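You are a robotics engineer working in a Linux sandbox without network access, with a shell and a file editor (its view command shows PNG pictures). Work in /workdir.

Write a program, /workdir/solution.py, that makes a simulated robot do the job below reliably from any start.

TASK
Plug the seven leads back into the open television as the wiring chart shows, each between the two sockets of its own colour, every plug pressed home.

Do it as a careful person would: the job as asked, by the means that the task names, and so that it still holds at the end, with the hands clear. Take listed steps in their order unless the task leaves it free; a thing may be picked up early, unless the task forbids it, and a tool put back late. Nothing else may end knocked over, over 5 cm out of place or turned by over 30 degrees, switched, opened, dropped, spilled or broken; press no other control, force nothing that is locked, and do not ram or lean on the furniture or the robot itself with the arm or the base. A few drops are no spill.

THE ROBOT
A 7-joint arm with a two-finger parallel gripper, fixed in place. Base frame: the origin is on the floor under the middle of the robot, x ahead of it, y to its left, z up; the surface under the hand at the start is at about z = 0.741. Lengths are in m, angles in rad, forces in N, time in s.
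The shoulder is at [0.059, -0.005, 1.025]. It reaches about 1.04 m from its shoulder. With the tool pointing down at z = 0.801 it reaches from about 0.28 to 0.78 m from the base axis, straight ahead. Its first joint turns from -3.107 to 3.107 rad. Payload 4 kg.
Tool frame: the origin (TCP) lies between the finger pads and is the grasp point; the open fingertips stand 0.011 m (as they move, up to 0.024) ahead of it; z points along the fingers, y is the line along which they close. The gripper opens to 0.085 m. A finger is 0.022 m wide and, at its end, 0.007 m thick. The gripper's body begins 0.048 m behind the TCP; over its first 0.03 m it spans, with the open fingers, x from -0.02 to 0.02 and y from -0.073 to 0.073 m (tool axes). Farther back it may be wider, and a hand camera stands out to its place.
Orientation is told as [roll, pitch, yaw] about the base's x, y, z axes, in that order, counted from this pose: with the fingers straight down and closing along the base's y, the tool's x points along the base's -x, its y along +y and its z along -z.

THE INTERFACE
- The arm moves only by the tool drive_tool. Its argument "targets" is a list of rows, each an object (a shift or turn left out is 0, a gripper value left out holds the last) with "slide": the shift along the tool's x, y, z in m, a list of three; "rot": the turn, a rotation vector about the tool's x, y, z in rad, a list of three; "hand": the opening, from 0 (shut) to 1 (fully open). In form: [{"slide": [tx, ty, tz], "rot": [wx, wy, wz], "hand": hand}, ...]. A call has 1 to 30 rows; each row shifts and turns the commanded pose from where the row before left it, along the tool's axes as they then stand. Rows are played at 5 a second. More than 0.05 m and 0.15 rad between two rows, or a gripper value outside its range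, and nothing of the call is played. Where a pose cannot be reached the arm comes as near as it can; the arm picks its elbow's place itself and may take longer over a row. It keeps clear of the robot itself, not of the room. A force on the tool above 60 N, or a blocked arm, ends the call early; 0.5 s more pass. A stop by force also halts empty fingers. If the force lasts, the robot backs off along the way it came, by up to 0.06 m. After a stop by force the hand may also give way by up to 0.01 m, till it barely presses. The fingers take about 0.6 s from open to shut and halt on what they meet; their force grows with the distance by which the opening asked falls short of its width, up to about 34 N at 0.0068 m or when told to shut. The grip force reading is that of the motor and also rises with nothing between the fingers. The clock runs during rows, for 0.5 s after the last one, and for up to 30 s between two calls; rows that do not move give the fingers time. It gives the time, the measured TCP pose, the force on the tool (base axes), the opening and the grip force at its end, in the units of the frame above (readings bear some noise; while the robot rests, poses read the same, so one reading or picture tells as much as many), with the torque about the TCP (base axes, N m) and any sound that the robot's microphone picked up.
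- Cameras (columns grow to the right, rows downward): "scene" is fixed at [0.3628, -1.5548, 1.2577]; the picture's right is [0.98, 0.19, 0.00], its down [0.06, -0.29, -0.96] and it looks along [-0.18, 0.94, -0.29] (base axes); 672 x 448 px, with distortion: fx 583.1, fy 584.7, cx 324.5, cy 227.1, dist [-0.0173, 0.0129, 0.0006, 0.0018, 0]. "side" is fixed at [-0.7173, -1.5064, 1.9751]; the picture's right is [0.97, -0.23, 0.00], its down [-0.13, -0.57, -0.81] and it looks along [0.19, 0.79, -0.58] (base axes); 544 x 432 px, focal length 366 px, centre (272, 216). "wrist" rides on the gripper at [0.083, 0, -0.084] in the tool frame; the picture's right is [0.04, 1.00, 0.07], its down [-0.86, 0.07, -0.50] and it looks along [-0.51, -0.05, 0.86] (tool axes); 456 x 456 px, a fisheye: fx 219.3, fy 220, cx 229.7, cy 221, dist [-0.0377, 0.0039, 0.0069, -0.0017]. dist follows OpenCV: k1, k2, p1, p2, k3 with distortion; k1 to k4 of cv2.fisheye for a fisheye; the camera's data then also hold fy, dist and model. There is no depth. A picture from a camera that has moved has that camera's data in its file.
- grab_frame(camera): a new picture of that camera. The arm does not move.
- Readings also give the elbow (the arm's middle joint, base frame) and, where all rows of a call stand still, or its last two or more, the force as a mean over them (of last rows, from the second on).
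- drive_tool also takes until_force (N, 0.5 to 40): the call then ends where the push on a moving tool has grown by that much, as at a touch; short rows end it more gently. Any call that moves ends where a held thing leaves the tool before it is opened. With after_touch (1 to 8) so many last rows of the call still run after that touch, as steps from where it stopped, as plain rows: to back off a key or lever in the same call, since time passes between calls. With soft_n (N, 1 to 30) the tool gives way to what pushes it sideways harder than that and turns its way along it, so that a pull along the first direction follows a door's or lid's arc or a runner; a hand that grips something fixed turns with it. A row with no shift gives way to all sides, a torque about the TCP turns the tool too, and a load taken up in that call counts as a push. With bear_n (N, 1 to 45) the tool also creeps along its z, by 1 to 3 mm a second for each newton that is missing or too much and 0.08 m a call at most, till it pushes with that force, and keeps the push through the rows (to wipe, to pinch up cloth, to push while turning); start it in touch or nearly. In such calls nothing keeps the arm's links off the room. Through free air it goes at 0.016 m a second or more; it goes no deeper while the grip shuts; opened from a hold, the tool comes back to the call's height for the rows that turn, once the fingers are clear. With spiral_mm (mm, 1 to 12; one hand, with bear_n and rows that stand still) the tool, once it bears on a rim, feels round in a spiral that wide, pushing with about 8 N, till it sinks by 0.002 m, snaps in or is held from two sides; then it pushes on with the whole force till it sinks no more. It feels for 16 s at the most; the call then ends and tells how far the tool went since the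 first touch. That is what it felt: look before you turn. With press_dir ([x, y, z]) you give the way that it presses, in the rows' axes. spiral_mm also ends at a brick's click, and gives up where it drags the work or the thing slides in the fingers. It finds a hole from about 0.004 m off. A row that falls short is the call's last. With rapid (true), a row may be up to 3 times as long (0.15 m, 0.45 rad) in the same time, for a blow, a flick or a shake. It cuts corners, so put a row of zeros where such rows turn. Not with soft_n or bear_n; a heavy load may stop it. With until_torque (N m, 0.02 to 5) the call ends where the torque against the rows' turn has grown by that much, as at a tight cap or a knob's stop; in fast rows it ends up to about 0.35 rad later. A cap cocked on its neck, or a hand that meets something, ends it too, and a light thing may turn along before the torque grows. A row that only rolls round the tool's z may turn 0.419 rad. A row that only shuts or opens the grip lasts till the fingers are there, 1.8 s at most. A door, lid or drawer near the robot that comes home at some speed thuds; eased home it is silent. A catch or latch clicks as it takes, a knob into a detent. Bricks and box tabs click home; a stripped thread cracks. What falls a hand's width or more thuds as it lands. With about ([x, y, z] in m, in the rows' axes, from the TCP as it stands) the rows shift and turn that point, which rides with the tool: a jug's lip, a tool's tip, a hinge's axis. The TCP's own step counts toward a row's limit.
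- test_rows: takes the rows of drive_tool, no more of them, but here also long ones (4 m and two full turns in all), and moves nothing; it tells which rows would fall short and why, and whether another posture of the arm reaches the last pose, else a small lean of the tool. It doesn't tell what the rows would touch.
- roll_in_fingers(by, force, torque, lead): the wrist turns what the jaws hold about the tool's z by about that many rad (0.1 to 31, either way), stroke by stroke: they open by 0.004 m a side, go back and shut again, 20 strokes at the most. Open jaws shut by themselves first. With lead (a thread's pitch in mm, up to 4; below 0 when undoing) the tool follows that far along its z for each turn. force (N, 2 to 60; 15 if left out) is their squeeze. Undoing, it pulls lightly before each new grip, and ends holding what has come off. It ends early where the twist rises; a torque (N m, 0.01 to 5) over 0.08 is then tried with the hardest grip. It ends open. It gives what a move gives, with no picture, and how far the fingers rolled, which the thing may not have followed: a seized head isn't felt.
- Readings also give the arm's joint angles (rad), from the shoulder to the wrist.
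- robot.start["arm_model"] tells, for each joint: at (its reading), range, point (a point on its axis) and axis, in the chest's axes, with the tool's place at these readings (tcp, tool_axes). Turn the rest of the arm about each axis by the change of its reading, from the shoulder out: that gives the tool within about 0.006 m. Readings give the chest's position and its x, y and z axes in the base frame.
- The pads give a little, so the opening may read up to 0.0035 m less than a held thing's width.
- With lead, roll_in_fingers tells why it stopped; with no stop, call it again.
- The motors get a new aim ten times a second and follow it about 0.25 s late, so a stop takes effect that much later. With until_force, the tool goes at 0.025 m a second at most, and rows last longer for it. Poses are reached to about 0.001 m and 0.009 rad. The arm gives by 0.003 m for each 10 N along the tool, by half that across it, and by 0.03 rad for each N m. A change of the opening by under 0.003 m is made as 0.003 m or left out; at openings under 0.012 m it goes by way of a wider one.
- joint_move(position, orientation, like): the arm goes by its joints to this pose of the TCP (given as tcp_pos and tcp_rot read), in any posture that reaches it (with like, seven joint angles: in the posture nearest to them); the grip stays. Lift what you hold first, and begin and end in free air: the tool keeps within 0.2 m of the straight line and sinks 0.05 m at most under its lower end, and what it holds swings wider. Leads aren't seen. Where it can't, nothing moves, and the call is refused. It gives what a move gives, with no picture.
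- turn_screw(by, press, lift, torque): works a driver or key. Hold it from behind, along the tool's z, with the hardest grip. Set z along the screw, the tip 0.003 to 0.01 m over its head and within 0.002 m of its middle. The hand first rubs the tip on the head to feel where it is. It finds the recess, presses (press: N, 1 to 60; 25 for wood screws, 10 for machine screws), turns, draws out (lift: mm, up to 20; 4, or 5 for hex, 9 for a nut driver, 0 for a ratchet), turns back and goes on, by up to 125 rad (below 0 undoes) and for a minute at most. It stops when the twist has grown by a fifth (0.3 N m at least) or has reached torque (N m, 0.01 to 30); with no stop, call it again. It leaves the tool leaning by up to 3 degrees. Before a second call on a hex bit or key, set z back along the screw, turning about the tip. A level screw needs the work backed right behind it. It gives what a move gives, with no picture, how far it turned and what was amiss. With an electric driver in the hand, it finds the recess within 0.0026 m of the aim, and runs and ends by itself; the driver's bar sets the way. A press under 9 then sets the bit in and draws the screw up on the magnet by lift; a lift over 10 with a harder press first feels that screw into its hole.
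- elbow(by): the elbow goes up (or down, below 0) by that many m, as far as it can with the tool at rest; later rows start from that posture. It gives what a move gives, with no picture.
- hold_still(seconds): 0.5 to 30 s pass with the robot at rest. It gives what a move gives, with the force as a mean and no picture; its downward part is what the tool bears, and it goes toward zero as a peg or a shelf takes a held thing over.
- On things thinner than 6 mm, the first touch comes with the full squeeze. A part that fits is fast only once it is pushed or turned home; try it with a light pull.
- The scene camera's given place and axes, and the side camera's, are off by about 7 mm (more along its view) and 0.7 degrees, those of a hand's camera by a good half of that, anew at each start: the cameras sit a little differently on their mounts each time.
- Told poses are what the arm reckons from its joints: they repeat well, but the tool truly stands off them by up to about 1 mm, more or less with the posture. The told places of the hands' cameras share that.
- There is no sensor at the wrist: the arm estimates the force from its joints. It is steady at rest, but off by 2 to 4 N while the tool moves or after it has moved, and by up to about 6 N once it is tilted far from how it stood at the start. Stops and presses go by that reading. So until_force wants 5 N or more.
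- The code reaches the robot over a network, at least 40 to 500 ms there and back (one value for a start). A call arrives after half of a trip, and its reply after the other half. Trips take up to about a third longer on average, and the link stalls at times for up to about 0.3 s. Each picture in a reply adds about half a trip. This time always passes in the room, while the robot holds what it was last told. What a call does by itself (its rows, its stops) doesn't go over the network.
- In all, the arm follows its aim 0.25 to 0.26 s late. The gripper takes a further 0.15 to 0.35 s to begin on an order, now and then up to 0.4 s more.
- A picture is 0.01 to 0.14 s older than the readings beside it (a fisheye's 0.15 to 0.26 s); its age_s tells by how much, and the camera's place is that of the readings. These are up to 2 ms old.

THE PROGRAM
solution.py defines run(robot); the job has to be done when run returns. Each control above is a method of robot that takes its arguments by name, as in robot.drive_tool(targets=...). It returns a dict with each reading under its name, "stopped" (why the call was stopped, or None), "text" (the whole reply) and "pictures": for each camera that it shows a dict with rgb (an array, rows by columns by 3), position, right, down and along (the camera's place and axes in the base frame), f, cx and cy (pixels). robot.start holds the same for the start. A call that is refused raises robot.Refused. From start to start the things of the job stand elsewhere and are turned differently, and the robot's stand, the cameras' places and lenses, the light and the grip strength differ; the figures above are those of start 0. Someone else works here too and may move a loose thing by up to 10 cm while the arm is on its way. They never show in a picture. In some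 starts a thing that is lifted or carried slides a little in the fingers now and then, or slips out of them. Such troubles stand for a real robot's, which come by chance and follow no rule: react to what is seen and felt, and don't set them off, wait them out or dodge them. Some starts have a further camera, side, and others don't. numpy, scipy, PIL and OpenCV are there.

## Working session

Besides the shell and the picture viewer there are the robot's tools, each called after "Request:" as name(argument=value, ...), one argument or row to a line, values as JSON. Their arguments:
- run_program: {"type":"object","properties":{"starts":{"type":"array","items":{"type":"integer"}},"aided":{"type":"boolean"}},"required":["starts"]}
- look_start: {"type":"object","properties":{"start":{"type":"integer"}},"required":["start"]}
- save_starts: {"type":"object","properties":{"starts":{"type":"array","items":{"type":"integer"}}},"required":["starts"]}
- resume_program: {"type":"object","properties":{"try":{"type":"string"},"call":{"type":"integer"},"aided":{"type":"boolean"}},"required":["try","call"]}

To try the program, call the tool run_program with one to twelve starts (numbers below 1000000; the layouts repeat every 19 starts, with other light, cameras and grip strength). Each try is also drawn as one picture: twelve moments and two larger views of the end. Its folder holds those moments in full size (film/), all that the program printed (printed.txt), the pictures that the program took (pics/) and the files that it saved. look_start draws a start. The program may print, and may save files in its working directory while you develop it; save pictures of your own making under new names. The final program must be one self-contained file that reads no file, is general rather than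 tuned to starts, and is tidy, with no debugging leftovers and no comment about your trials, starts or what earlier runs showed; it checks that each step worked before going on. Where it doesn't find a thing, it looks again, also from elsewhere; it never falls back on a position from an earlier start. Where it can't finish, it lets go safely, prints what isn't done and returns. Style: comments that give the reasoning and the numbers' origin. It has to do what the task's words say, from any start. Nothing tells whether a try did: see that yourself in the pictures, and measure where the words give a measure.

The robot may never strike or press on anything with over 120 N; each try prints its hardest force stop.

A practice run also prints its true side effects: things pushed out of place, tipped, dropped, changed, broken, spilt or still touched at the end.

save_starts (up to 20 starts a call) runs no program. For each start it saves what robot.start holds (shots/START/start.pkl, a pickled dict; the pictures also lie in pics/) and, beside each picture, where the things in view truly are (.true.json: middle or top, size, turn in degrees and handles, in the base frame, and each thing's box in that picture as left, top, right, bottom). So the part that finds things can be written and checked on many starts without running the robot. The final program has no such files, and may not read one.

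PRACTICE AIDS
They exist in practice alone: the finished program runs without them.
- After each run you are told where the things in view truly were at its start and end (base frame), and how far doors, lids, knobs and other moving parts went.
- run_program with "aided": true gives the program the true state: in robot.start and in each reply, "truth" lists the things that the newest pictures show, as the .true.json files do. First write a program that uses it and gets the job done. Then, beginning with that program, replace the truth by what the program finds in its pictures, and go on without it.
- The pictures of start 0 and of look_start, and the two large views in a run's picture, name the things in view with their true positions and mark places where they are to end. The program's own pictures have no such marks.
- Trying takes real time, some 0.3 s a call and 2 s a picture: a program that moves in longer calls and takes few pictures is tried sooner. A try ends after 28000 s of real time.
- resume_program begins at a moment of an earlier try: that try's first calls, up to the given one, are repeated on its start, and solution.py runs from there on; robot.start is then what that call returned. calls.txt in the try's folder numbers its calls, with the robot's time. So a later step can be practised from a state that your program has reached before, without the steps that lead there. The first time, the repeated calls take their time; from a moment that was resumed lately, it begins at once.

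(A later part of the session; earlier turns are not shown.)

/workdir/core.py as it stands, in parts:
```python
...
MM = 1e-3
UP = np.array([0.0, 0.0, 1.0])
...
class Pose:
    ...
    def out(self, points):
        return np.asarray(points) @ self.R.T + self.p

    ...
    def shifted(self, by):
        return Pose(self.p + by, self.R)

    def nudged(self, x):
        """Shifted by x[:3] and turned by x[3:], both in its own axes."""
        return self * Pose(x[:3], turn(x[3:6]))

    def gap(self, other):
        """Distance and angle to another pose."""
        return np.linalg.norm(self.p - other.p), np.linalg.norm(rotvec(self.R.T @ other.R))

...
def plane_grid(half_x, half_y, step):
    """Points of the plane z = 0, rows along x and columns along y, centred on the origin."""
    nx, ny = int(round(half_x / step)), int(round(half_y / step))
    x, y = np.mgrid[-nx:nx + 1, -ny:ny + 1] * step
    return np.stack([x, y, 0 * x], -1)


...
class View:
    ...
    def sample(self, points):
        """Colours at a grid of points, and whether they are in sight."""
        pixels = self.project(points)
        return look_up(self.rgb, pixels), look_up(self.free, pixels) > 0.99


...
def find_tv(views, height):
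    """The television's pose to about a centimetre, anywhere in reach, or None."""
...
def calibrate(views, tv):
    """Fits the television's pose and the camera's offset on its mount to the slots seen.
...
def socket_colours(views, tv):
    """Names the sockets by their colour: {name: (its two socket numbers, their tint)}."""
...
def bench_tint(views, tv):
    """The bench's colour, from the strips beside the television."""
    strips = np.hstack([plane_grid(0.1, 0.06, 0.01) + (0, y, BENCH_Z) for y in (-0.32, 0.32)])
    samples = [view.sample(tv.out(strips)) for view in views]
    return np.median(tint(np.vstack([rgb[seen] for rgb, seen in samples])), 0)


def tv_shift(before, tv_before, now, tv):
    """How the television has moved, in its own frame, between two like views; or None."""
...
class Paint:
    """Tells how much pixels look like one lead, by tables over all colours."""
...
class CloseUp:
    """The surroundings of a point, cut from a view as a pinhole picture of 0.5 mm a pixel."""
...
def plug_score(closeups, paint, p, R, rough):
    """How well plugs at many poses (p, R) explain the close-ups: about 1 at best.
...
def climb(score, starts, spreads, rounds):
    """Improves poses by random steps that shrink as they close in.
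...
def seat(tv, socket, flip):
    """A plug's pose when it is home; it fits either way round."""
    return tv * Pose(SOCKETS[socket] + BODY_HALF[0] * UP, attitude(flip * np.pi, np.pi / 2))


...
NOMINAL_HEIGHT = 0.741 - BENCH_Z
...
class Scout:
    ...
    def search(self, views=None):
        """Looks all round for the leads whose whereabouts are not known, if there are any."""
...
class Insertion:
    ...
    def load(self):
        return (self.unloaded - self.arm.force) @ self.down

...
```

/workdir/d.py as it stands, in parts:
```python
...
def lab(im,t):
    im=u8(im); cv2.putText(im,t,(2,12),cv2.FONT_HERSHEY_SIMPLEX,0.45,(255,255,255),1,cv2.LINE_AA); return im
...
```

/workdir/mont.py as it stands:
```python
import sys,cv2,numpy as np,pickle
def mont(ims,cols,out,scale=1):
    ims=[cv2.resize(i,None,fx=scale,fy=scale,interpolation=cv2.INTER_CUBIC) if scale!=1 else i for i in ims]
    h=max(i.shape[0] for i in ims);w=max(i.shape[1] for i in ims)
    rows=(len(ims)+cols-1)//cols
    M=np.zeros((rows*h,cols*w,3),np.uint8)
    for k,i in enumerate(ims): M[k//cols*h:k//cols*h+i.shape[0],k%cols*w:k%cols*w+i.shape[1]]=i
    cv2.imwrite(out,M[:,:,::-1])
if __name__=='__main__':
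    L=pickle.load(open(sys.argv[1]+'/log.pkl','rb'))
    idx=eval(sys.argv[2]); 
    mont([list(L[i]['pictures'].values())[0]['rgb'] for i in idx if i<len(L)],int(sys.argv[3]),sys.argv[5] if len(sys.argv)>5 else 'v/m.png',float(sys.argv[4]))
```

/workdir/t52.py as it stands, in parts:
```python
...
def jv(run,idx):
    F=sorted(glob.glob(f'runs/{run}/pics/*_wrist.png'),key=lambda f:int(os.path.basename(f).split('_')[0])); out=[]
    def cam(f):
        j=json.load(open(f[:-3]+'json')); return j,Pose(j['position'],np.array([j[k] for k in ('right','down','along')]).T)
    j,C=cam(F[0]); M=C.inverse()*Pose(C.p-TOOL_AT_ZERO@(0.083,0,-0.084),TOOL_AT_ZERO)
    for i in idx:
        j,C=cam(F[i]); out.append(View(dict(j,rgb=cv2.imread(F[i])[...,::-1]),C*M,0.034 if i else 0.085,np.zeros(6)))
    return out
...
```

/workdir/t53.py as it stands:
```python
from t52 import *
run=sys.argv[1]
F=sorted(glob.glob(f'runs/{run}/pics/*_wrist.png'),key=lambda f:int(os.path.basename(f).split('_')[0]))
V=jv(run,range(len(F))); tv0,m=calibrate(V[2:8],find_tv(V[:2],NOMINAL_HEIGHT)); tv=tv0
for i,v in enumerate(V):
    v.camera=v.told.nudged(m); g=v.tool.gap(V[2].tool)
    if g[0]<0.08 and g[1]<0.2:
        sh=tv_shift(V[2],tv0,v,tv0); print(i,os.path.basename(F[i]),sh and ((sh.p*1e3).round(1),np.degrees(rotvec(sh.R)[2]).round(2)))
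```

```bash
cd /workdir && export OMP_NUM_THREADS=1 OPENBLAS_NUM_THREADS=1; cat > t58.py <<'E'
from d import *
allr=[]
for d in sorted(glob.glob('runs/0[23]*_start*/log.pkl')):
    try: L=pickle.load(open(d,'rb'))
    except Exception: continue
    if 'All seven' not in open(d[:-7]+'printed.txt').read(): continue
    P={}
    for p in L['pics'][-5:]:
        for t in p.get('truth') or []:
            if t['name'].endswith('plug'): P[t['name'],tuple(np.round(t['centre'][:2],2))]=np.array(t['centre'])
    if len(P)<8: continue
    C=np.array(list(P.values())); r=(C[:,2]-np.median(C[:,2]))*1e3; allr+=list(r)
    if r.max()>0.8: print(d[5:-8],[(k[0],round(x,1)) for k,x in zip(P,r) if x>0.8], round(r.min(),1))
print(len(allr),np.percentile(allr,[0,5,25,50,75,90,95,99,100]).round(2))
E
python3 t58.py
```

```text
020_start29 [('red plug', np.float64(1.0)), ('green plug', np.float64(1.0)), ('green plug', np.float64(1.0)), ('yellow plug', np.float64(1.0))] 0.0
020_start30 [('red plug', np.float64(1.0)), ('blue plug', np.float64(1.0)), ('green plug', np.float64(1.0)), ('green plug', np.float64(1.0))] 0.0
020_start32 [('red plug', np.float64(1.0)), ('red plug', np.float64(1.0)), ('green plug', np.float64(1.0))] 0.0
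020_start35 [('blue plug', np.float64(1.0)), ('blue plug', np.float64(1.0)), ('green plug', np.float64(1.0)), ('green plug', np.float64(1.0)), ('yellow plug', np.float64(1.0))] 0.0
020_start42 [('red plug', np.float64(1.0))] 0.0
027_start107 [('blue plug', np.float64(1.0)), ('green plug', np.float64(1.0))] 0.0
027_start111 [('red plug', np.float64(1.0))] -1.0
027_start113 [('blue plug', np.float64(1.0))] 0.0
027_start114 [('red plug', np.float64(1.0)), ('green plug', np.float64(1.0))] 0.0
027_start115 [('pink plug', np.float64(1.0)), ('green plug', np.float64(1.0))] 0.0
027_start117 [('red plug', np.float64(1.0)), ('blue plug', np.float64(1.0)), ('green plug', np.float64(1.0)), ('green plug', np.float64(1.0))] 0.0
030_start55 [('pink plug', np.float64(1.0)), ('red plug', np.float64(1.0)), ('red plug', np.float64(1.0)), ('green plug', np.float64(1.0)), ('green plug', np.float64(1.0))] 0.0
030_start67 [('blue plug', np.float64(1.0)), ('green plug', np.float64(1.0))] 0.0
030_start70 [('red plug', np.float64(1.0)), ('blue plug', np.float64(1.0))] 0.0
030_start73 [('pink plug', np.float64(1.0)), ('blue plug', np.float64(1.0)), ('green plug', np.float64(2.0))] 0.0
030_start74 [('red plug', np.float64(1.0)), ('green plug', np.float64(1.0)), ('green plug', np.float64(1.0))] 0.0
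030_start93 [('brown plug', np.float64(1.0)), ('pink plug', np.float64(1.0))] 0.0
030_start99 [('brown plug', np.float64(1.0)), ('pink plug', np.float64(1.0)), ('green plug', np.float64(1.0)), ('green plug', np.float64(1.0))] 0.0
033_start120 [('pink plug', np.float64(1.0))] 0.0
033_start126 [('pink plug', np.float64(1.0))] 0.0
396 [-1. -1.  0.  0.  0.  1.  1.  1.  2.]
```

```bash
cd /workdir && export OMP_NUM_THREADS=1 OPENBLAS_NUM_THREADS=1; cat > t59.py <<'E'
from d import *
L=pickle.load(open(f'runs/{sys.argv[1]}/log.pkl','rb')); last=None
for i,p in enumerate(L['pics']):
    T=[np.round(t['centre'],3).tolist() for t in p.get('truth') or [] if t['name']==sys.argv[2]+' plug']
    z=[t[2] for t in T]
    if len(T)==2 and z!=last: print(i,T); last=z
E
python3 t59.py 030_start73 green | tail -8; grep -E "^==|push|feel|level" runs/030_start73/printed.txt | sed -E 's/ +/ /g; s/ real.*//' | grep -B9 -m4 "True" | cut -c1-100; echo; echo last-push-lines; cat runs/03[03]_start*/printed.txt | grep -E "push|^==" | grep -B1 '^==' | grep True | sed -E 's/[][]/ /g' | awk '{print $2,$5}' > v/last.txt; python3 -c "
import numpy as np; a=np.loadtxt('v/last.txt'); print(len(a)); print(np.percentile(a,[0,1,5,25,50,75,95,99,100],axis=0).round(1).T)"
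```

```text
42 [[0.268, -0.12, 0.818], [0.333, -0.209, 0.787]]
43 [[0.267, -0.12, 0.826], [0.333, -0.209, 0.787]]
44 [[0.425, -0.266, 0.778], [0.362, -0.23, 0.789]]
52 [[0.425, -0.267, 0.779], [0.362, -0.23, 0.789]]
53 [[0.424, -0.266, 0.778], [0.362, -0.23, 0.789]]
54 [[0.424, -0.266, 0.779], [0.362, -0.23, 0.789]]
55 [[0.288, -0.147, 0.817], [0.362, -0.23, 0.789]]
56 [[0.288, -0.147, 0.787], [0.362, -0.229, 0.789]]
 level 0.0988 [-0.1 1.2 8. ]
 feel [0. 0.18 0.06] 0.82
 push [0.82 0.18 0.06] [-6. -0.02 -0.32] False
 push [1.52 0.29 0.25] [-9.5 -0.14 -0.72] False
 push [ 2.12 -0.1 0.39] [-13.4 -0.07 -1.14] False
 push [ 2.22 -0.01 0.28] [-16.3 -0.26 0.18] False
 push [ 3.92 -0.01 0.28] [-16.6 -0.07 0.06] False
 push [ 4.12 -0. 0.38] [-21. 0.13 -0.07] False
 push [4.22 0.01 0.48] [-25.5 0.09 -0.58] False
 push [ 7.92 -0.11 0.4 ] [-20.9 0.58 -0.61] True
--
 level 3.45 [ 0.1 -0.6 0.5]
 level 0.3 [ 1.5 -1. 8.4]
 feel [ 0. -0.26 -0.09] 0.92
 push [ 0.92 -0.26 -0.09] [-5.8 -0.08 -0.72] False
 push [ 1.62 -0.26 -0.09] [-9.6 0.32 -0.72] False
 push [ 2.12 -0.26 0.01] [-13.8 0.63 -0.63] False
 push [ 3.62 -0.16 0.02] [-15.7 0.33 -0.34] False
 push [ 3.62 -0.16 0.12] [-19.6 0.73 -0.55] False
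 push [ 5.82 -0.17 0.02] [-18.3 0.12 0.25] False
 push [ 7.82 -0.17 -0.07] [-19.1 0.54 -0.75] True
== yellow 0 t 618.7 pic 56 call 325
 level 2.96 [0.1 1.2 3.1]
 level 0.3 [-0.6 0.4 7. ]
 feel [ 0. 0.08 -0.22] 0.48
 push [ 0.48 0.08 -0.22] [-3.8 -1.3 -0.1] False
 push [ 1.48 0.28 -0.12] [-6.8 -0.5 -1.19] False
 push [ 1.68 0.28 -0.02] [-12.69 -2.23 1.31] False
 push [3.08 0.08 0.17] [-12.59 -2.03 1.02] False
 push [ 3.88 -0.02 0.17] [-15.2 -0.22 -0.06] False
 push [7.88 0.09 0.06] [-10.4 -0.01 -0.77] True
 push [7.98 0.09 0.16] [-14.2 -0.32 0.34] True

last-push-lines
210
[[  6.3   6.8   7.4   7.9   8.1   8.3   9.2  11.3  12.5]
 [-35.2 -26.3 -22.2 -18.4 -16.6 -15.1 -14.2 -14.  -14. ]]
```

```bash
cd /workdir && sed -n '1,/^def trace_cord/p' src/p3_plugs.py | grep -v DBG | head -330
```

```text
# ---------------------------------------------------------------------------
# Finding plugs
# ---------------------------------------------------------------------------

def colour_of(a_tint):
    return np.exp(a_tint @ np.array([[0.707, -0.707, 0], [0.408, 0.408, -0.816], [1, 1, 1]])) - 12


def shades(a_tint, gains, sheens=(0,)):
    """The tints that a paint takes in more or less light and with more or less sheen."""
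    rgb = colour_of(a_tint)
    return tint([np.clip(gain * (rgb + sheen * rgb.min()), 0, 255)
                 for gain in gains for sheen in sheens])


def tint_distance(tints, samples):
    """Distance to the nearest sample; brightness counts a quarter."""
    scale = np.float32([1, 1, 0.25])
    a, b = tints * scale, samples * scale
    squares = (a * a).sum(-1)[..., None] - 2 * a @ b.T + (b * b).sum(-1)
    return np.sqrt(np.maximum(squares.min(-1), 1e-6))


class Paint:
    """Tells how much pixels look like one lead, by tables over all colours."""

    LEVELS = 64

    def __init__(self, name, tints, bench):
        every = tint((np.indices([self.LEVELS] * 3).reshape(3, -1).T + 0.5) * 256 / self.LEVELS)
        lit, any_light = np.geomspace(0.6, 1.4, 5), np.geomspace(0.2, 1.4, 10)

        def distance(colour, gains):
            sheens = (0,) if colour == 'white' else (-0.6, -0.4, -0.2, 0, 0.3)
            return tint_distance(every, shades(tints[colour], gains, sheens))

        def likeness(own, rival):
            return np.exp(-0.5 * (own / 0.16) ** 2) / (1 + ((own + 0.01) / (rival + 0.01)) ** 3)

        greys = np.geomspace(0.03, 0.2 if name == 'white' else 1.3, 12)
        room = tint_distance(every, np.vstack([shades(bench, np.geomspace(0.3, 2, 10)),
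                                               shades(tints['white'], greys)]))
        others = np.min([distance(colour, lit) for colour in tints if colour != name], 0)
        self.any_face = likeness(distance(name, any_light), np.minimum(room, others + 0.08))
        self.lit_face = likeness(distance(name, lit), np.minimum(room, others))
        metal = shades(tints['white'] + (0.03, 0.06, 0), np.geomspace(0.55, 1.5, 6))
        self.metal = np.exp(-0.5 * (tint_distance(every, metal) / 0.1) ** 2)
        self.rgb, self.length = colour_of(tints[name]), CORD_LENGTHS[name]
        self.tip_half = MM * np.array([4, 6 if name in ('red', 'blue', 'brown') else 4, 2.5])

    def index(self, rgb):
        r, g, b = np.moveaxis((rgb * (self.LEVELS / 256)).astype(int), -1, 0)
        return (r * self.LEVELS + g) * self.LEVELS + b


def unlike(rgb, background):
    """0 where a colour is that of its background, toward 1 where it stands out."""
    squares = (((tint(rgb) - tint(background)) * np.float32([1, 1, 0.35])) ** 2).sum(-1)
    return squares ** 2 / (squares ** 2 + 0.075 ** 4)


def plug_candidates(views, paint, tv, around, reach, taken):
    """Places near 'around' where several views agree on a plug-sized patch of the paint."""
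    step, spots = 3 * MM, []
    grid = plane_grid(reach[0], reach[1], step) + tv.into(around) * (1, 1, 0)
    ground = cv2.dilate(ground_height(grid, tv), np.ones((3, 3)))
    for lift in (8 * MM, 18 * MM, 28 * MM):
        points = tv.out(grid + (ground + lift)[..., None] * UP)
        total, weights = np.zeros(ground.shape), 1e-6
        for view in views:
            pixels = view.project(points)
            like = paint.lit_face[paint.index(look_up(view.rgb, pixels))]
            like *= look_up(view.striking, pixels)
            distance = np.linalg.norm(points - view.camera.p, axis=-1)
            weight = look_up(view.free, pixels) * (0.4 / np.maximum(distance, 0.25)) ** 4
            total, weights = total + weight * np.sqrt(like), weights + weight
        like = (total / (weights + 0.2)) ** 2
        # A plug fills 12 mm square; a cord is too thin for that and a board too wide.
        patch = cv2.blur(like, (5, 5))
        patch -= 0.7 * cv2.dilate(patch, cv2.circle(np.zeros((19, 19), np.uint8), (9, 9), 9, 1))
        for place in taken:
            patch[np.linalg.norm(points - place, axis=-1) < 0.02] = 0
        peaks = (patch == cv2.dilate(patch, np.ones((7, 7)))) & (patch > 0.1)
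        spots += zip(patch[peaks], points[peaks])
    kept = []
    for _, place in sorted(spots, key=lambda spot: -spot[0]):
        if all(np.linalg.norm((place - other)[:2]) > 0.022 for other in kept):
            kept.append(place)
    return kept


class CloseUp:
    """The surroundings of a point, cut from a view as a pinhole picture of 0.5 mm a pixel."""

    HALF, PIXEL = 100, 0.5 * MM

    def __init__(self, view, point, paint):
        self.eye, along = view.camera.p, unit(point - view.camera.p)
        right = unit(np.cross(view.camera.R[:, 1], along))
        self.axes = np.array([right, np.cross(along, right), along]).T
        distance = np.linalg.norm(point - self.eye)
        self.focal = distance / self.PIXEL
        self.grain = distance / view.focal[0]
        grid = plane_grid(*[self.HALF * self.PIXEL] * 2, self.PIXEL).transpose(1, 0, 2)
        pixels = view.project(Pose(point, self.axes).out(grid))
        rgb = look_up(view.rgb, pixels)
        index = paint.index(rgb)
        free = look_up(view.free, pixels)
        painted = paint.any_face[index]
        if free.max() > 0.5:
            painted *= unlike(rgb, np.median(rgb[free > 0.5], 0))
        self.sharp = np.float32(np.dstack([rgb, painted]))
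        self.soft = cv2.GaussianBlur(self.sharp, (0, 0), 2)
        self.sharp = cv2.GaussianBlur(self.sharp, (0, 0), 0.8)
        black = np.clip(1.6 - rgb.max(-1) / 80, 0, 1)
        self.marks = cv2.GaussianBlur(
            np.float32(np.dstack([painted, paint.metal[index], black, free])), (0, 0), 1.2)

    def project(self, p, R, points):
        """Pixels of plug points, for many poses (p, R) at once."""
        q = np.float32(points) @ np.float32(R.transpose(0, 2, 1) @ self.axes)
        q += np.float32((p - self.eye) @ self.axes)[:, None]
        return q[..., :2] * (self.focal / q[..., 2:]).astype(np.float32) + self.HALF


CORNERS = np.array(list(itertools.product((-1, 1), repeat=3)))
EDGES = np.array([(i, j) for i in range(8) for j in range(i)
                  if (CORNERS[i] != CORNERS[j]).sum() == 1])
# The two faces that meet in each edge, as the axis of each face and its side of the box.
FACE_AXES = np.array([np.flatnonzero(CORNERS[i] == CORNERS[j]) for i, j in EDGES])
FACE_SIDES = np.take_along_axis(CORNERS[EDGES[:, 0]], FACE_AXES, 1)
TIP_MIDDLE = np.array([BODY_HALF[0] + TIP_LENGTH / 2, 0, 0])
PLUG_HULL = np.vstack([CORNERS * BODY_HALF, TIP_MIDDLE + CORNERS[4:] * (4, 5, 2.5) * MM])


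def box_edges(close, p, R, middle, half, image, reach, count):
    """Looks to both sides of a box's edges, at 'count' places on each.

    Returns the picture inside and outside, and how much each edge counts as a part of the
    outline and as a fold between two faces in sight (its length in mm, or nothing).
    """
    corners = close.project(p, R, middle + CORNERS * half)
    a, b = corners[:, EDGES[:, 0]], corners[:, EDGES[:, 1]]
    length = np.linalg.norm(b - a, axis=-1) + 1e-6
    normal = (b - a)[..., ::-1] * np.float32([1, -1]) / length[..., None]
    normal *= np.sign((normal * (a - corners.mean(1)[:, None])).sum(-1))[..., None]
    shares = np.float32((np.arange(count) + 0.7) / (count + 0.4))[:, None]
    on = a[:, :, None] + (b - a)[:, :, None] * shares
    across = np.float32(reach / close.PIXEL) * normal[:, :, None]
    inside, outside = (look_up(image, side.reshape(len(p), -1, 2)).reshape(*on.shape[:3], -1)
                       for side in (on - across, on + across))
    eye = np.einsum('hi,hij->hj', close.eye - p, R) - middle
    facing = (eye[:, FACE_AXES] * FACE_SIDES - half[FACE_AXES])
    widths = facing / np.linalg.norm(eye, axis=1)[:, None, None] * 2 * half[FACE_AXES[:, ::-1]]
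    length *= look_up(close.marks, (a + b) / 2)[..., 3] * (close.PIXEL / MM)
    outline = length * ((widths > 0).sum(-1) == 1)
    fold = length * np.clip(widths.min(-1) / reach - 1, 0, 1)
    return inside, outside, outline, fold


def behind_body(close, p, R, points):
    """Which of these plug points the plug's own body hides."""
    rays = np.einsum('hi,hij->hj', close.eye - p, R)[:, None] - points + 1e-9
    first, second = (-BODY_HALF - points) / rays, (BODY_HALF - points) / rays
    enter, leave = np.minimum(first, second).max(-1), np.maximum(first, second).min(-1)
    return (enter < leave) & (leave > 0)


def contrast(difference):
    """0 to 1, half way at a step of 35 grey levels."""
    size = np.sqrt(np.einsum('...c,...c', difference[..., :3], difference[..., :3]))
    return size / (size + 35)


def plug_score(closeups, paint, p, R, rough):
    """How well plugs at many poses (p, R) explain the close-ups: about 1 at best.

    It rewards paint inside the outline and not outside, contrast along the outline and the
    folds, metal at the tip, black at the boot and paint again on the cord.
    """
    tip_points = TIP_MIDDLE + CORNERS * paint.tip_half * 0.55
    tip_edges = TIP_MIDDLE + CORNERS[EDGES].mean(1) * paint.tip_half + (0.1 * MM, 0, 0)
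    tail = MM * np.array([(-x, 0, 0) for x in (12, 17, 21, 25)])
    points = np.vstack([CORNERS * BODY_HALF * 0.55, tip_points, tail])
    total, weights = 0, 0.05
    for close in closeups:
        image, reach = (close.soft, 2.2 * MM) if rough else (close.sharp, 1.2 * close.grain)
        inside, outside, outline, fold = box_edges(
            close, p, R, 0, BODY_HALF, image, reach, 3 if rough else 5)
        step = inside - outside
        score = (outline * (contrast(step) * (0.4 + 0.6 * inside[..., 3]) + 0.4 * step[..., 3]
                            - 0.25).mean(-1)).sum(-1)
        painted = np.minimum(inside[..., 3], outside[..., 3]).mean(-1)
        score += (fold * (contrast(step.mean(2)) * (0.4 + 0.6 * painted) - 0.15)).sum(-1)
        inside, outside, outline, _ = box_edges(
            close, p, R, TIP_MIDDLE, paint.tip_half, image, reach, 2)
        outline *= ~behind_body(close, p, R, tip_edges)
        score += (outline * (contrast(inside - outside).mean(-1) - 0.35)).sum(-1)
        marks = look_up(close.marks, close.project(p, R, points))
        shown = marks[..., 3].copy()
        shown[:, 8:] *= ~behind_body(close, p, R, points[8:])
        for part, mark, worth in ((slice(0, 8), 0, 30), (slice(8, 16), 1, 20),
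                                  (slice(16, 17), 2, 6), (slice(17, 20), 0, 12)):
            score += worth * (shown[:, part] * (marks[:, part, mark] - 0.4)).mean(1)
        total += score
        weights += close.marks[70:130, 70:130, 3].mean()
    return total / weights / 110


def climb(score, starts, spreads, rounds):
    """Improves poses by random steps that shrink as they close in.

    'spreads' holds the first steps' sizes along and about a plug's own axes.
    Returns (score, pose) for each start, the best first.
    """
    random, tries, kept = np.random.default_rng(0), 72, 12
    n = len(starts)
    p, R = np.array([s.p for s in starts]), np.array([s.R for s in starts])
    cover = np.tile(np.eye(6), (n, 1, 1))
    rank = np.log(kept + 0.5) - np.log(np.arange(1, kept + 1))
    rank /= rank.sum()

    def moved(steps):
        x = steps * spreads
        spin = turn(x[..., 3:].reshape(-1, 3)).reshape(n, -1, 3, 3)
        return ((p[:, None] + x[..., :3] @ R.transpose(0, 2, 1)).reshape(-1, 3),
                (R[:, None] @ spin).reshape(-1, 3, 3))

    for _ in range(rounds):
        steps = random.normal(size=(n, tries, 6)) @ np.linalg.cholesky(cover).transpose(0, 2, 1)
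        order = np.argsort(-score(*moved(steps)).reshape(n, tries))[:, :kept]
        best = np.take_along_axis(steps, order[..., None], 1)
        cover = 0.4 * cover + 0.6 * np.einsum('k,nki,nkj->nij', rank, best, best)
        p, R = moved((rank @ best)[:, None])
    return sorted(zip(score(p, R), map(Pose, p, R)), key=lambda found: -found[0])


def plug_turn(R1, R2):
    """The angle between two plugs; half a turn about its axis leaves a plug the same."""
    cosines = (R1 * R2).sum(0)
    return np.arccos(np.clip((cosines[0] + abs(cosines[1] + cosines[2]) - 1) / 2, -1, 1))


def close_ups(views, place, paint):
    """The five nearest views that show a place."""
    closeups = [CloseUp(view, place, paint) for view in views]
    closeups = [c for c in closeups if c.marks[82:118, 82:118, 3].mean() > 0.5]
    return sorted(closeups, key=lambda c: c.grain)[:5]


def oddness(tv, place, anchors=(), length=CORD_LENGTH):
    """A function that tells how unlikely it is that a plug near a place has the poses (p, R).

    It cannot sink into what it lies on, it seldom hangs over it or points up, and its cord,
    which leaves each plug straight for 15 mm, has to reach the socket that anchors it.
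    """
    cell, centre = 2 * MM, tv.into(place)
    ground = np.float32(ground_height(centre + plane_grid(0.06, 0.06, cell), tv))
    ground = cv2.erode(ground, np.ones((3, 3)))

    def odd(p, R):
        points = tv.into(PLUG_HULL @ R.transpose(0, 2, 1) + p[:, None])
        under = look_up(ground, np.clip((points - centre)[..., 1::-1] / cell + 30, 0, 60))
        air = (points[..., 2] - under).min(1) / MM
        cost = 0.02 * np.maximum(-air - 1.5, 0) + 0.004 * np.clip(air - 1.5, 0, 10)
        for anchor in anchors:
            span = np.linalg.norm(p - 0.029 * R[..., 0] - (anchor + 0.039 * UP), axis=-1)
            cost += 20 * np.maximum(span + 0.03 - length, 0)
        return cost + 0.3 * np.maximum(R[:, 2, 0] - 0.1, 0)

    return odd


def outline_fit(closeups, paint, odd, place, guess=None):
    """(score, pose) of the plug at about this place, however it lies, or near a guess."""
    def score(p, R, rough=False):
        return plug_score(closeups, paint, p, R, rough) - odd(p, R)

    if guess is None:
        angles = list(itertools.product(range(0, 360, 20), (0, 25, 50, 70), (0, 45, 90, 135)))
        R = Rotation.from_euler('ZYX', angles, degrees=True).as_matrix()
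        shifts = MM * np.array([(0, 0, 0), (0, 0, -5), (4, 0, -2), (-4, 0, -2), (0, 4, -2),
                                (0, -4, -2)])
        scores = np.array([score(np.tile(place + s, (len(R), 1)), R, True) for s in shifts])
        starts = []
        for k in np.argsort(-scores.max(0))[:60]:
            if all(plug_turn(R[k], start.R) > 0.6 for start in starts):
                starts.append(Pose(place + shifts[scores[:, k].argmax()], R[k]))
    else:
        starts = [guess] * 2
    rough = climb(lambda p, R: score(p, R, True), starts[:6], [2.5 * MM] * 3 + [0.18] * 3, 8)
    return climb(score, [pose for _, pose in rough[:3]], [0.8 * MM] * 3 + [0.08] * 3, 14)[0]


# The corners of a box's faces, in order round each, by axis and side.
QUADS = np.array([[np.flatnonzero(CORNERS[:, axis] == side) for side in (-1, 1)]
                  for axis in range(3)])[..., [0, 1, 3, 2]]


class Sketch:
    """Compares a close-up, pixel by pixel, with a drawn plug near the given poses.

    Each face is drawn in one shade, which is fitted, since the light is not known. The ground
    behind the plug is filled in from around it.
    """

    def __init__(self, close, paint, poses):
        self.close = close
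        self.parts = [(TIP_MIDDLE, paint.tip_half), (np.zeros(3), BODY_HALF),
                      MM * np.array([(-12, 0, 0), (2, 3, 3)]),            # boot
                      MM * np.array([(-17, 0, 0), (3, 1.7, 1.7)])]        # the cord's straight end
        self.step = max(close.grain, 0.7 * MM) / close.PIXEL
        outlines = close.project(np.array([q.p for q in poses]), np.array([q.R for q in poses]),
                                 MM * np.vstack([CORNERS * (11, 9, 6), CORNERS * (19, 6, 3)]))
        self.origin = outlines.min((0, 1)) - 7 * self.step
        outlines = np.round((outlines - self.origin) / self.step).astype(np.int32)
        self.grid = np.float32(np.indices(outlines.max((0, 1)) + 8).T)
        pixels = np.ascontiguousarray(self.origin + self.grid * self.step)
        self.rgb = cv2.GaussianBlur(look_up(close.sharp, pixels), (0, 0), 0.5)[..., :3]
        painted, _, black, free = np.moveaxis(look_up(close.marks, pixels), -1, 0)
        free, covered = np.float32(free > 0.9), np.zeros(free.shape, np.float32)
        for outline in outlines.reshape(-1, 8, 2):
            cv2.fillConvexPoly(covered, cv2.convexHull(outline), 1)
        # The television's black parts count as ground even right by the plug, or else they
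        # would pass for its shaded faces.
        black = cv2.erode(np.float32((black > 0.9) & (painted < 0.2)), np.ones((3, 3)))
        around = np.maximum(1 - cv2.dilate(covered, np.ones((5, 5))), 30 * black)
        around = free * around * (1.02 - painted) + 1e-6
        sums = np.dstack([self.rgb * around[..., None], around])
        sums = cv2.GaussianBlur(sums, (0, 0), 1.5) + 0.01 * cv2.GaussianBlur(sums, (0, 0), 6)
```

```bash
cd /workdir && export OMP_NUM_THREADS=1 OPENBLAS_NUM_THREADS=1; cat > t60.py <<'E'
"""How high the seated plugs stand, from the last pictures."""
from t52 import *
def last_views(run):
    V=jv(run,range(8)); tv,m=calibrate(V[2:],find_tv(V[:2],NOMINAL_HEIGHT)); w=socket_colours(V[2:],tv); b=bench_tint(V[2:],tv)
    E=jv(run,range(-8,0))
    while any(v.tool.p[2]<0.93 for v in E): E=E[1:]
    E=E[1:]
    for v in E: v.camera=v.told.nudged(m)
    ov=min(E,key=lambda v:v.tool.gap(V[2].tool)[1]+v.tool.gap(V[2].tool)[0])
    for _ in range(2): tv=tv*tv_shift(V[2],calibrate.tv if 0 else (tv0:=locals().get('tv0',tv)),ov,tv)
    return E,tv,w,b
if __name__=='__main__':
  for d in sorted(sum((glob.glob(f'runs/{a}*') for a in sys.argv[1:]),[])):
    run=os.path.basename(d); E,tv,w,b=last_views(run); out={}; t=time.time()
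    for n,(pair,_) in w.items():
        paint=Paint(n,{k:c[1] for k,c in w.items()},b)
        for k in pair:
            P=seat(tv,k,0); cl=[c for c in (CloseUp(v,P.p,paint) for v in E) if c.marks[82:118,82:118,3].mean()>0.5]
            s,Q=climb(lambda p,R:plug_score(cl,paint,p,R,False),[P,P.shifted(0.002*UP)],[0.8*MM]*3+[0.03,0.01,0.01],10)[0]
            out[k]=(n,(Q.p-P.p)@tv.R*1e3,s)
    z=np.array([out[k][1][2] for k in range(14)])
    print(run[4:],len(E),'med %.1f'%np.median(z),' '.join(f'{out[k][0][:2]}{z[k]-np.median(z):+.1f}' for k in range(14)),flush=True)
E
(python3 t60.py 030_start7 034_start131 034_start132 034_start133 > v/a.txt &) ; python3 t60.py 034_start13{4,5,6,7,8,9} 034_start14; sleep 3; cat v/a.txt
```

```text
start134 7 med -0.5 wh+0.0 wh-1.6 ye-4.4 ye+6.2 gr-1.8 gr+1.5 re-0.1 re-2.4 bl-0.0 bl+0.2 pi+1.2 pi+0.4 br-2.2 br+0.2
start135 7 med -0.4 wh+0.3 wh-0.1 ye-0.1 ye+3.7 gr-2.2 gr+0.9 re+0.3 re-1.8 bl+0.1 bl-1.3 pi+1.2 pi+1.5 br-0.9 br-0.9
start136 7 med -0.5 wh+2.5 wh-2.1 ye-0.2 ye+1.1 gr-2.2 gr+0.7 re+0.2 re-1.4 bl-1.1 bl-1.1 pi+0.8 pi+0.6 br-1.2 br+1.4
start137 7 med -1.7 wh-0.2 wh+1.1 ye+3.2 ye+3.5 gr-2.4 gr+0.4 re-8.8 re-3.4 bl-1.6 bl+1.2 pi+0.8 pi+0.2 br-3.6 br-2.0
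start138 7 med -4.8 wh+0.9 wh+2.3 ye+1.9 ye-3.1 gr-2.2 gr+6.9 re+0.9 re-1.3 bl-3.2 bl+1.4 pi-2.2 pi+3.6 br-2.1 br-0.9
start139 7 med -0.5 wh+0.4 wh+1.5 ye+2.9 ye+9.3 gr-1.6 gr+0.8 re-2.0 re-1.8 bl+0.1 bl-0.1 pi+3.3 pi-1.8 br-3.0 br-1.7
start140 5 med -1.1 wh+4.7 wh-3.1 ye+2.7 ye+7.3 gr-1.7 gr+0.8 re-3.6 re-2.2 bl-0.8 bl+0.8 pi+2.1 pi+1.3 br-2.1 br-2.5
start141 7 med -0.0 wh-5.0 wh+1.2 ye-0.9 ye+7.4 gr-0.1 gr-0.5 re+2.8 re-0.4 bl-0.4 bl+0.3 pi+1.2 pi-4.9 br+2.0 br+0.1
start145 7 med -0.2 wh+1.7 wh+1.4 ye+0.3 ye+4.7 gr-0.0 gr-2.3 re-1.2 re-2.5 bl+0.2 bl+0.0 pi+1.1 pi-0.9 br-1.4 br-1.1
start70 7 med -0.7 wh+0.5 wh+0.6 ye+0.6 ye+1.7 gr-1.3 gr+1.3 re-0.4 re-1.4 bl+0.8 bl-0.8 pi-0.1 pi-0.6 br+0.1 br-1.3
start73 6 med -2.5 wh-2.6 wh-0.6 ye-0.2 ye+6.6 gr-2.6 gr+0.1 re+3.0 re-2.8 bl+1.4 bl+1.2 pi+3.2 pi+1.4 br-0.1 br-0.6
start74 7 med -0.7 wh+1.1 wh+0.0 ye-0.4 ye+1.5 gr-1.4 gr+1.8 re-1.3 re-1.3 bl-0.0 bl+0.8 pi+1.5 pi+0.7 br-2.7 br-1.6
start76 7 med -1.7 wh+1.2 wh-0.6 ye-0.7 ye+1.6 gr-0.6 gr+0.8 re-0.7 re-1.4 bl-1.0 bl+0.8 pi+2.1 pi+0.6 br-0.9 br+1.0
start131 7 med -1.0 wh+1.1 wh+1.1 ye-3.8 ye-0.9 gr-0.6 gr+0.9 re-5.0 re-12.8 bl-1.3 bl+0.8 pi+0.8 pi-0.6 br+1.6 br+0.6
start132 7 med 0.0 wh+0.8 wh+0.8 ye+0.6 ye+5.9 gr-1.9 gr+0.5 re-1.7 re-2.9 bl-0.2 bl+0.1 pi+1.3 pi-0.2 br-0.7 br-0.1
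start133 7 med -0.6 wh+1.3 wh-0.1 ye+6.0 ye+9.2 gr-1.2 gr-0.5 re-1.5 re-3.5 bl+0.1 bl+1.0 pi+1.4 pi+4.8 br-1.6 br-0.7
```

```bash
cd /workdir && export OMP_NUM_THREADS=1 OPENBLAS_NUM_THREADS=1; cat > t61.py <<'E'
"""Overviews through a try."""
from t52 import *
run=sys.argv[1]; n=len(glob.glob(f'runs/{run}/pics/*_wrist.png')); V=jv(run,range(8)); tv,m=calibrate(V[2:],find_tv(V[:2],NOMINAL_HEIGHT)); out=[]; last=-9
for i in range(2,n):
    v=jv(run,[i])[0]
    g=v.tool.gap(V[2].tool)
    if g[0]<0.06 and g[1]<0.15 and i>last+2:
        last=i; v.camera=v.told.nudged(m); G=plane_grid(0.22,0.38,0.0024)[::-1,::-1]; out.append(lab(v.sample(tv.out(G+(0.03,0,-0.02)))[0],str(i)))
out=out[:int(sys.argv[2])]
while len(out)%5: out.append(out[0]*0)
cv2.imwrite('v/m.png',np.vstack([np.hstack(out[i:i+5]) for i in range(0,len(out),5)])[...,::-1])
E
python3 t61.py 034_start131 35
```

```text
(no output)
```

View /workdir/v/m.png

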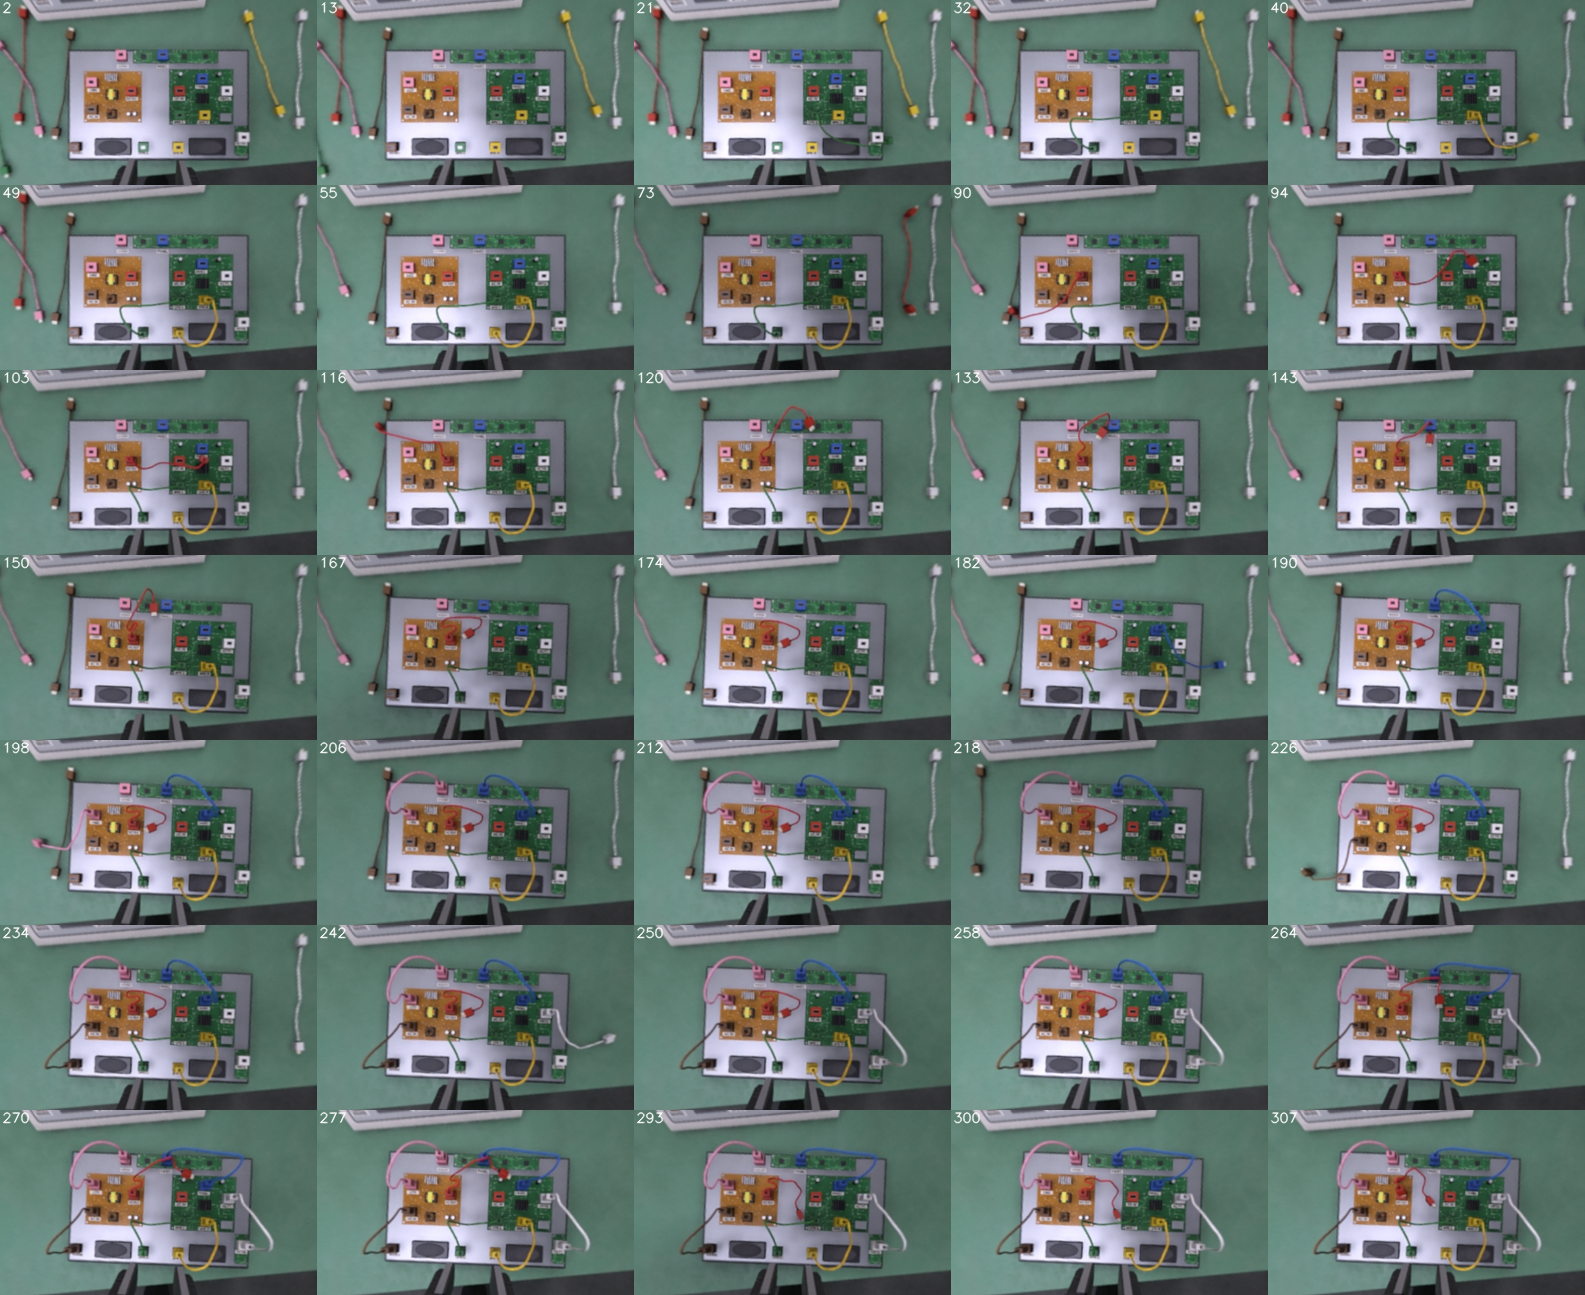

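```bash
cd /workdir && export OMP_NUM_THREADS=1 OPENBLAS_NUM_THREADS=1; (python3 t61.py 034_start138 25 &); python3 t53.py 034_start138 | sed -E 's/np.float64|array|[()]//g; s/ +/ /g; s/[0-9]+_wrist.png//' | tr '\n' ';'; echo; cat > t62.py <<'E'
import glob,re,collections
for f in sorted(glob.glob('runs/02[07]_*/printed.txt')+glob.glob('runs/03[03]_*/printed.txt')):
    T=re.split(r'^== ',open(f).read(),flags=re.M)[1:]; by=collections.defaultdict(list)
    for t in T:
        n,k=t.split()[:2]; m=re.search(r'plan [\d.]+ plug \[(.*?)\] (\w+) \[(.*?)\] w (\d+).*?lying (None|\[.*?\])',t)
        s=re.search(r'seen \w+ \d+ .*\] \[ *(-?\d+) +(-?\d+) +(-?\d+)\]',t)
        j=lambda x:','.join(x.strip('[]').split())
        by[n,k].append((f"({j(m[1])}{'@'+s[1] if s else ''}){'G' if m[2]=='GROUND' else 'S'}{m[4]}>{j(m[3])}"+('' if m[5]=='None' else ' L'+j(m[5])) if m else '-')+('!' if 'lead:' in t else ''))
    for (n,k),v in by.items():
        if k=='1' and (len(v)>2): print(f[5:-12],n,by[n,'0'][-1] if (n,'0') in by else '','|',' '.join(v[:8]))
E
python3 t62.py | cut -c1-300
```

```text
2  [0., 0., 0.], 0.0;13  [ 2.7, -0.7, 0. ], -0.32;14  [ 2.7, -1. , 0. ], -0.29;22  [ 2.2, -0.3, 0. ], -0.16;30  [ 2.6, -0.5, 0. ], -0.22;38  [0.9, 1.5, 0. ], 0.19;39  [1.1, 1.5, 0. ], 0.14;48  [5.6, 6.1, 0. ], -0.18;49  [5.4, 6.1, 0. ], -0.18;57  [6.5, 5.6, 0. ], -0.25;58  [7.1, 6. , 0. ], -0.27;76  [0.3, 1. , 0. ], -0.01;77  [-0. , 1.4, 0. ], 0.02;78  [0.1, 1.4, 0. ], 0.0;94  [1.5, 0.9, 0. ], 0.13;95  [1.7, 0.9, 0. ], 0.11;103  [ 1.1, -1.7, 0. ], -0.01;104  [ 1. , -1.3, 0. ], -0.06;112  [ 0.1, -0.5, 0. ], -0.0;122  [7.9, 5.6, 0. ], -0.09;123  [7.7, 4.9, 0. ], -0.09;131  [0.8, 0.7, 0. ], 0.23;132  [0.7, 0.8, 0. ], 0.28;141  [-0.5, 0.4, 0. ], 0.15;142  [-0.5, 0. , 0. ], 0.12;153  [ 2.2, -4.5,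 0. ], 0.23;154  [ 2.4, -5. , 0. ], 0.19;164  [1.6, 0.6, 0. ], 0.04;165  [1.4, 0.4, 0. ], 0.05;173  [1.7, 0.3, 0. ], 0.03;179  [-0.4, 1.5, 0. ], 0.18;180  [-0.4, 1.5, 0. ], 0.16;188  [ 2.4, -0.4, 0. ], -0.13;189  [ 2.3, -0.2, 0. ], -0.12;199  [-0.1, -0. , 0. ], 0.12;200  [-0.5, 0.1, 0. ], 0.15;214  [-0.1, -0.9, 0. ], 0.11;227  [1.1, 0.9, 0. ], 0.27;228  [1.1, 0.8, 0. ], 0.22;236  [ 0.4, -1.9, 0. ], 0.14;237  [ 0.7, -1.8, 0. ], 0.1;247  [6. , 5.5, 0. ], -0.07;248  [5.8, 5.6, 0. ], 0.01;257  [5.6, 5.6, 0. ], -0.01;258  [5.7, 5.8, 0. ], 0.06;
020_start29 red (-2,294@179)S18>30,-48 L-16,-245 | (-5,-233@-77)S18>30,62! (-7,45)G4>45,7 (51,48@53)S18>30,62
020_start29 pink (272,403@10)S18>50,152 L-11,306 | (-13,299@74)S18>112,85! (151,211)G4>4,275! (121,294@33)S18>112,85! (60,318@71)S18>112,85
020_start30 red (138,324@-7)S18>30,-48 L-16,-245 | (-11,-234@-77)S18>30,62! (44,91@2)G4>2,60 (2,78@36)S12>30,62
020_start32 green (236,315@8)S18>-25,-48 L0,-248 | (4,-233@-106)G4>30,4 (88,64@55)S18>-98,35! (90,74@74)G4>-27,27 (-59,85@163)G12>91,62 (81,27@45)S18>-98,35
020_start35 red (4,379@151)S18>30,-48 L-16,-245 | (-6,-234@-78)G12>70,-262 (66,-235@-62)G4>-14,-230 (-18,-242@-97)S18>30,62
020_start36 blue (173,-423@-2)S18>58,-100 L-3,-254 | (-10,-266@-77)S18>112,-10 (-46,-64@177)G4>104,-67 (94,-110@-140)S18>58,-100! (98,-155@-113)S18>58,-100
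020_start42 brown (48,257@-59)S12>-12,152 L49,306 | (36,233@45)G4>-97,291! (36,233@46)G4>-92,283 (78,234@55)G12>-38,352 (60,274@69)S18>-98,192
027_start112 red (81,421@-59)S12>30,62 L-16,245 | (61,254@98)S18>30,-48! (63,-123)G4>41,213 (55,251@4)S18>30,-48! (45,239@10)G4>-35,129 (-13,132@-68)S18>30,-48! (31,-23@54)G12>52,-96! (26,0@59)G12>88,272! (30,179@105)G12>26,280
027_start112 brown (-113,281@173)S18>-98,192 L-143,352 | (-259,183)G4>-100,309 (-107,385@84)S18>-12,152 (-65,59@-155)S12>-12,152
027_start114 red (226,271@-15)S18>30,-48 L-16,-245 | (-4,-233@-74)G12>61,109 (83,-1@65)S18>30,62! (22,58@70)S18>30,62
027_start118 red (188,263@-16)S18>30,-48 L-16,-245 | (1,-234@-71)G12>74,106 (85,2@63)S18>30,62! (85,2@67)S18>30,62
030_start61 red (144,288@-11)S18>30,-48 L-16,-245 | (-3,-233@-74)S18>30,62! (6,76)G4>53,70! (34,86)G4>-21,61! (8,51@12)S18>30,62
030_start70 blue (196,-324@-4)S18>112,-10 L189,-157 | (170,-165@-103)G4>105,-49 (210,-120@-49)S18>58,-100! (78,-153@-102)G4>84,-60 (63,-207)G4>93,-45 (87,-127@-94)S12>58,-100
030_start73 green (228,422@4)S18>-25,-48 L-71,-245 | (-71,-245@-77)S18>-98,35! (-43,93@86)S12>-98,35! (-43,92@123)S18>-98,35! (38,-81@96)S18>-98,35
030_start73 red (13,396@146)S18>30,-48 L-16,-245 | (9,-233@-71)S18>30,62! (22,59@82)S18>30,62! (47,30)G4>60,41 (68,51@61)S18>30,62
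030_start76 red (224,272@-15)S18>30,-48 L-16,-245 | (-3,-233@-73)S18>30,62! (18,59@63)S18>30,62! (77,41@12)S18>30,62
030_start99 brown (72,345@62)S12>-12,152 L49,306 | (-35,229@84)G12>45,346 (70,233@31)G4>-25,251 (-64,196)G4>-34,313 (-35,284@-37)S18>-98,192
033_start120 red (-59,410@-17)S18>30,-48 L-16,-245 | (-11,-236@-59)G12>205,-178 (180,-145)G4>201,-126 (213,-127)G4>184,-118 (207,-125)G4>201,-126 (203,-124)G4>68,66 (86,74@98)G4>-3,58 (41,83)G4>71,75 (87,88@102)G4>-3,58
033_start126 green (-60,409@-179)S18>-25,-48 L-71,-245 | (-66,-240)G4>153,-73! (42,-234@-59)G4>68,-138 (94,-156@-4)S18>-98,35
```

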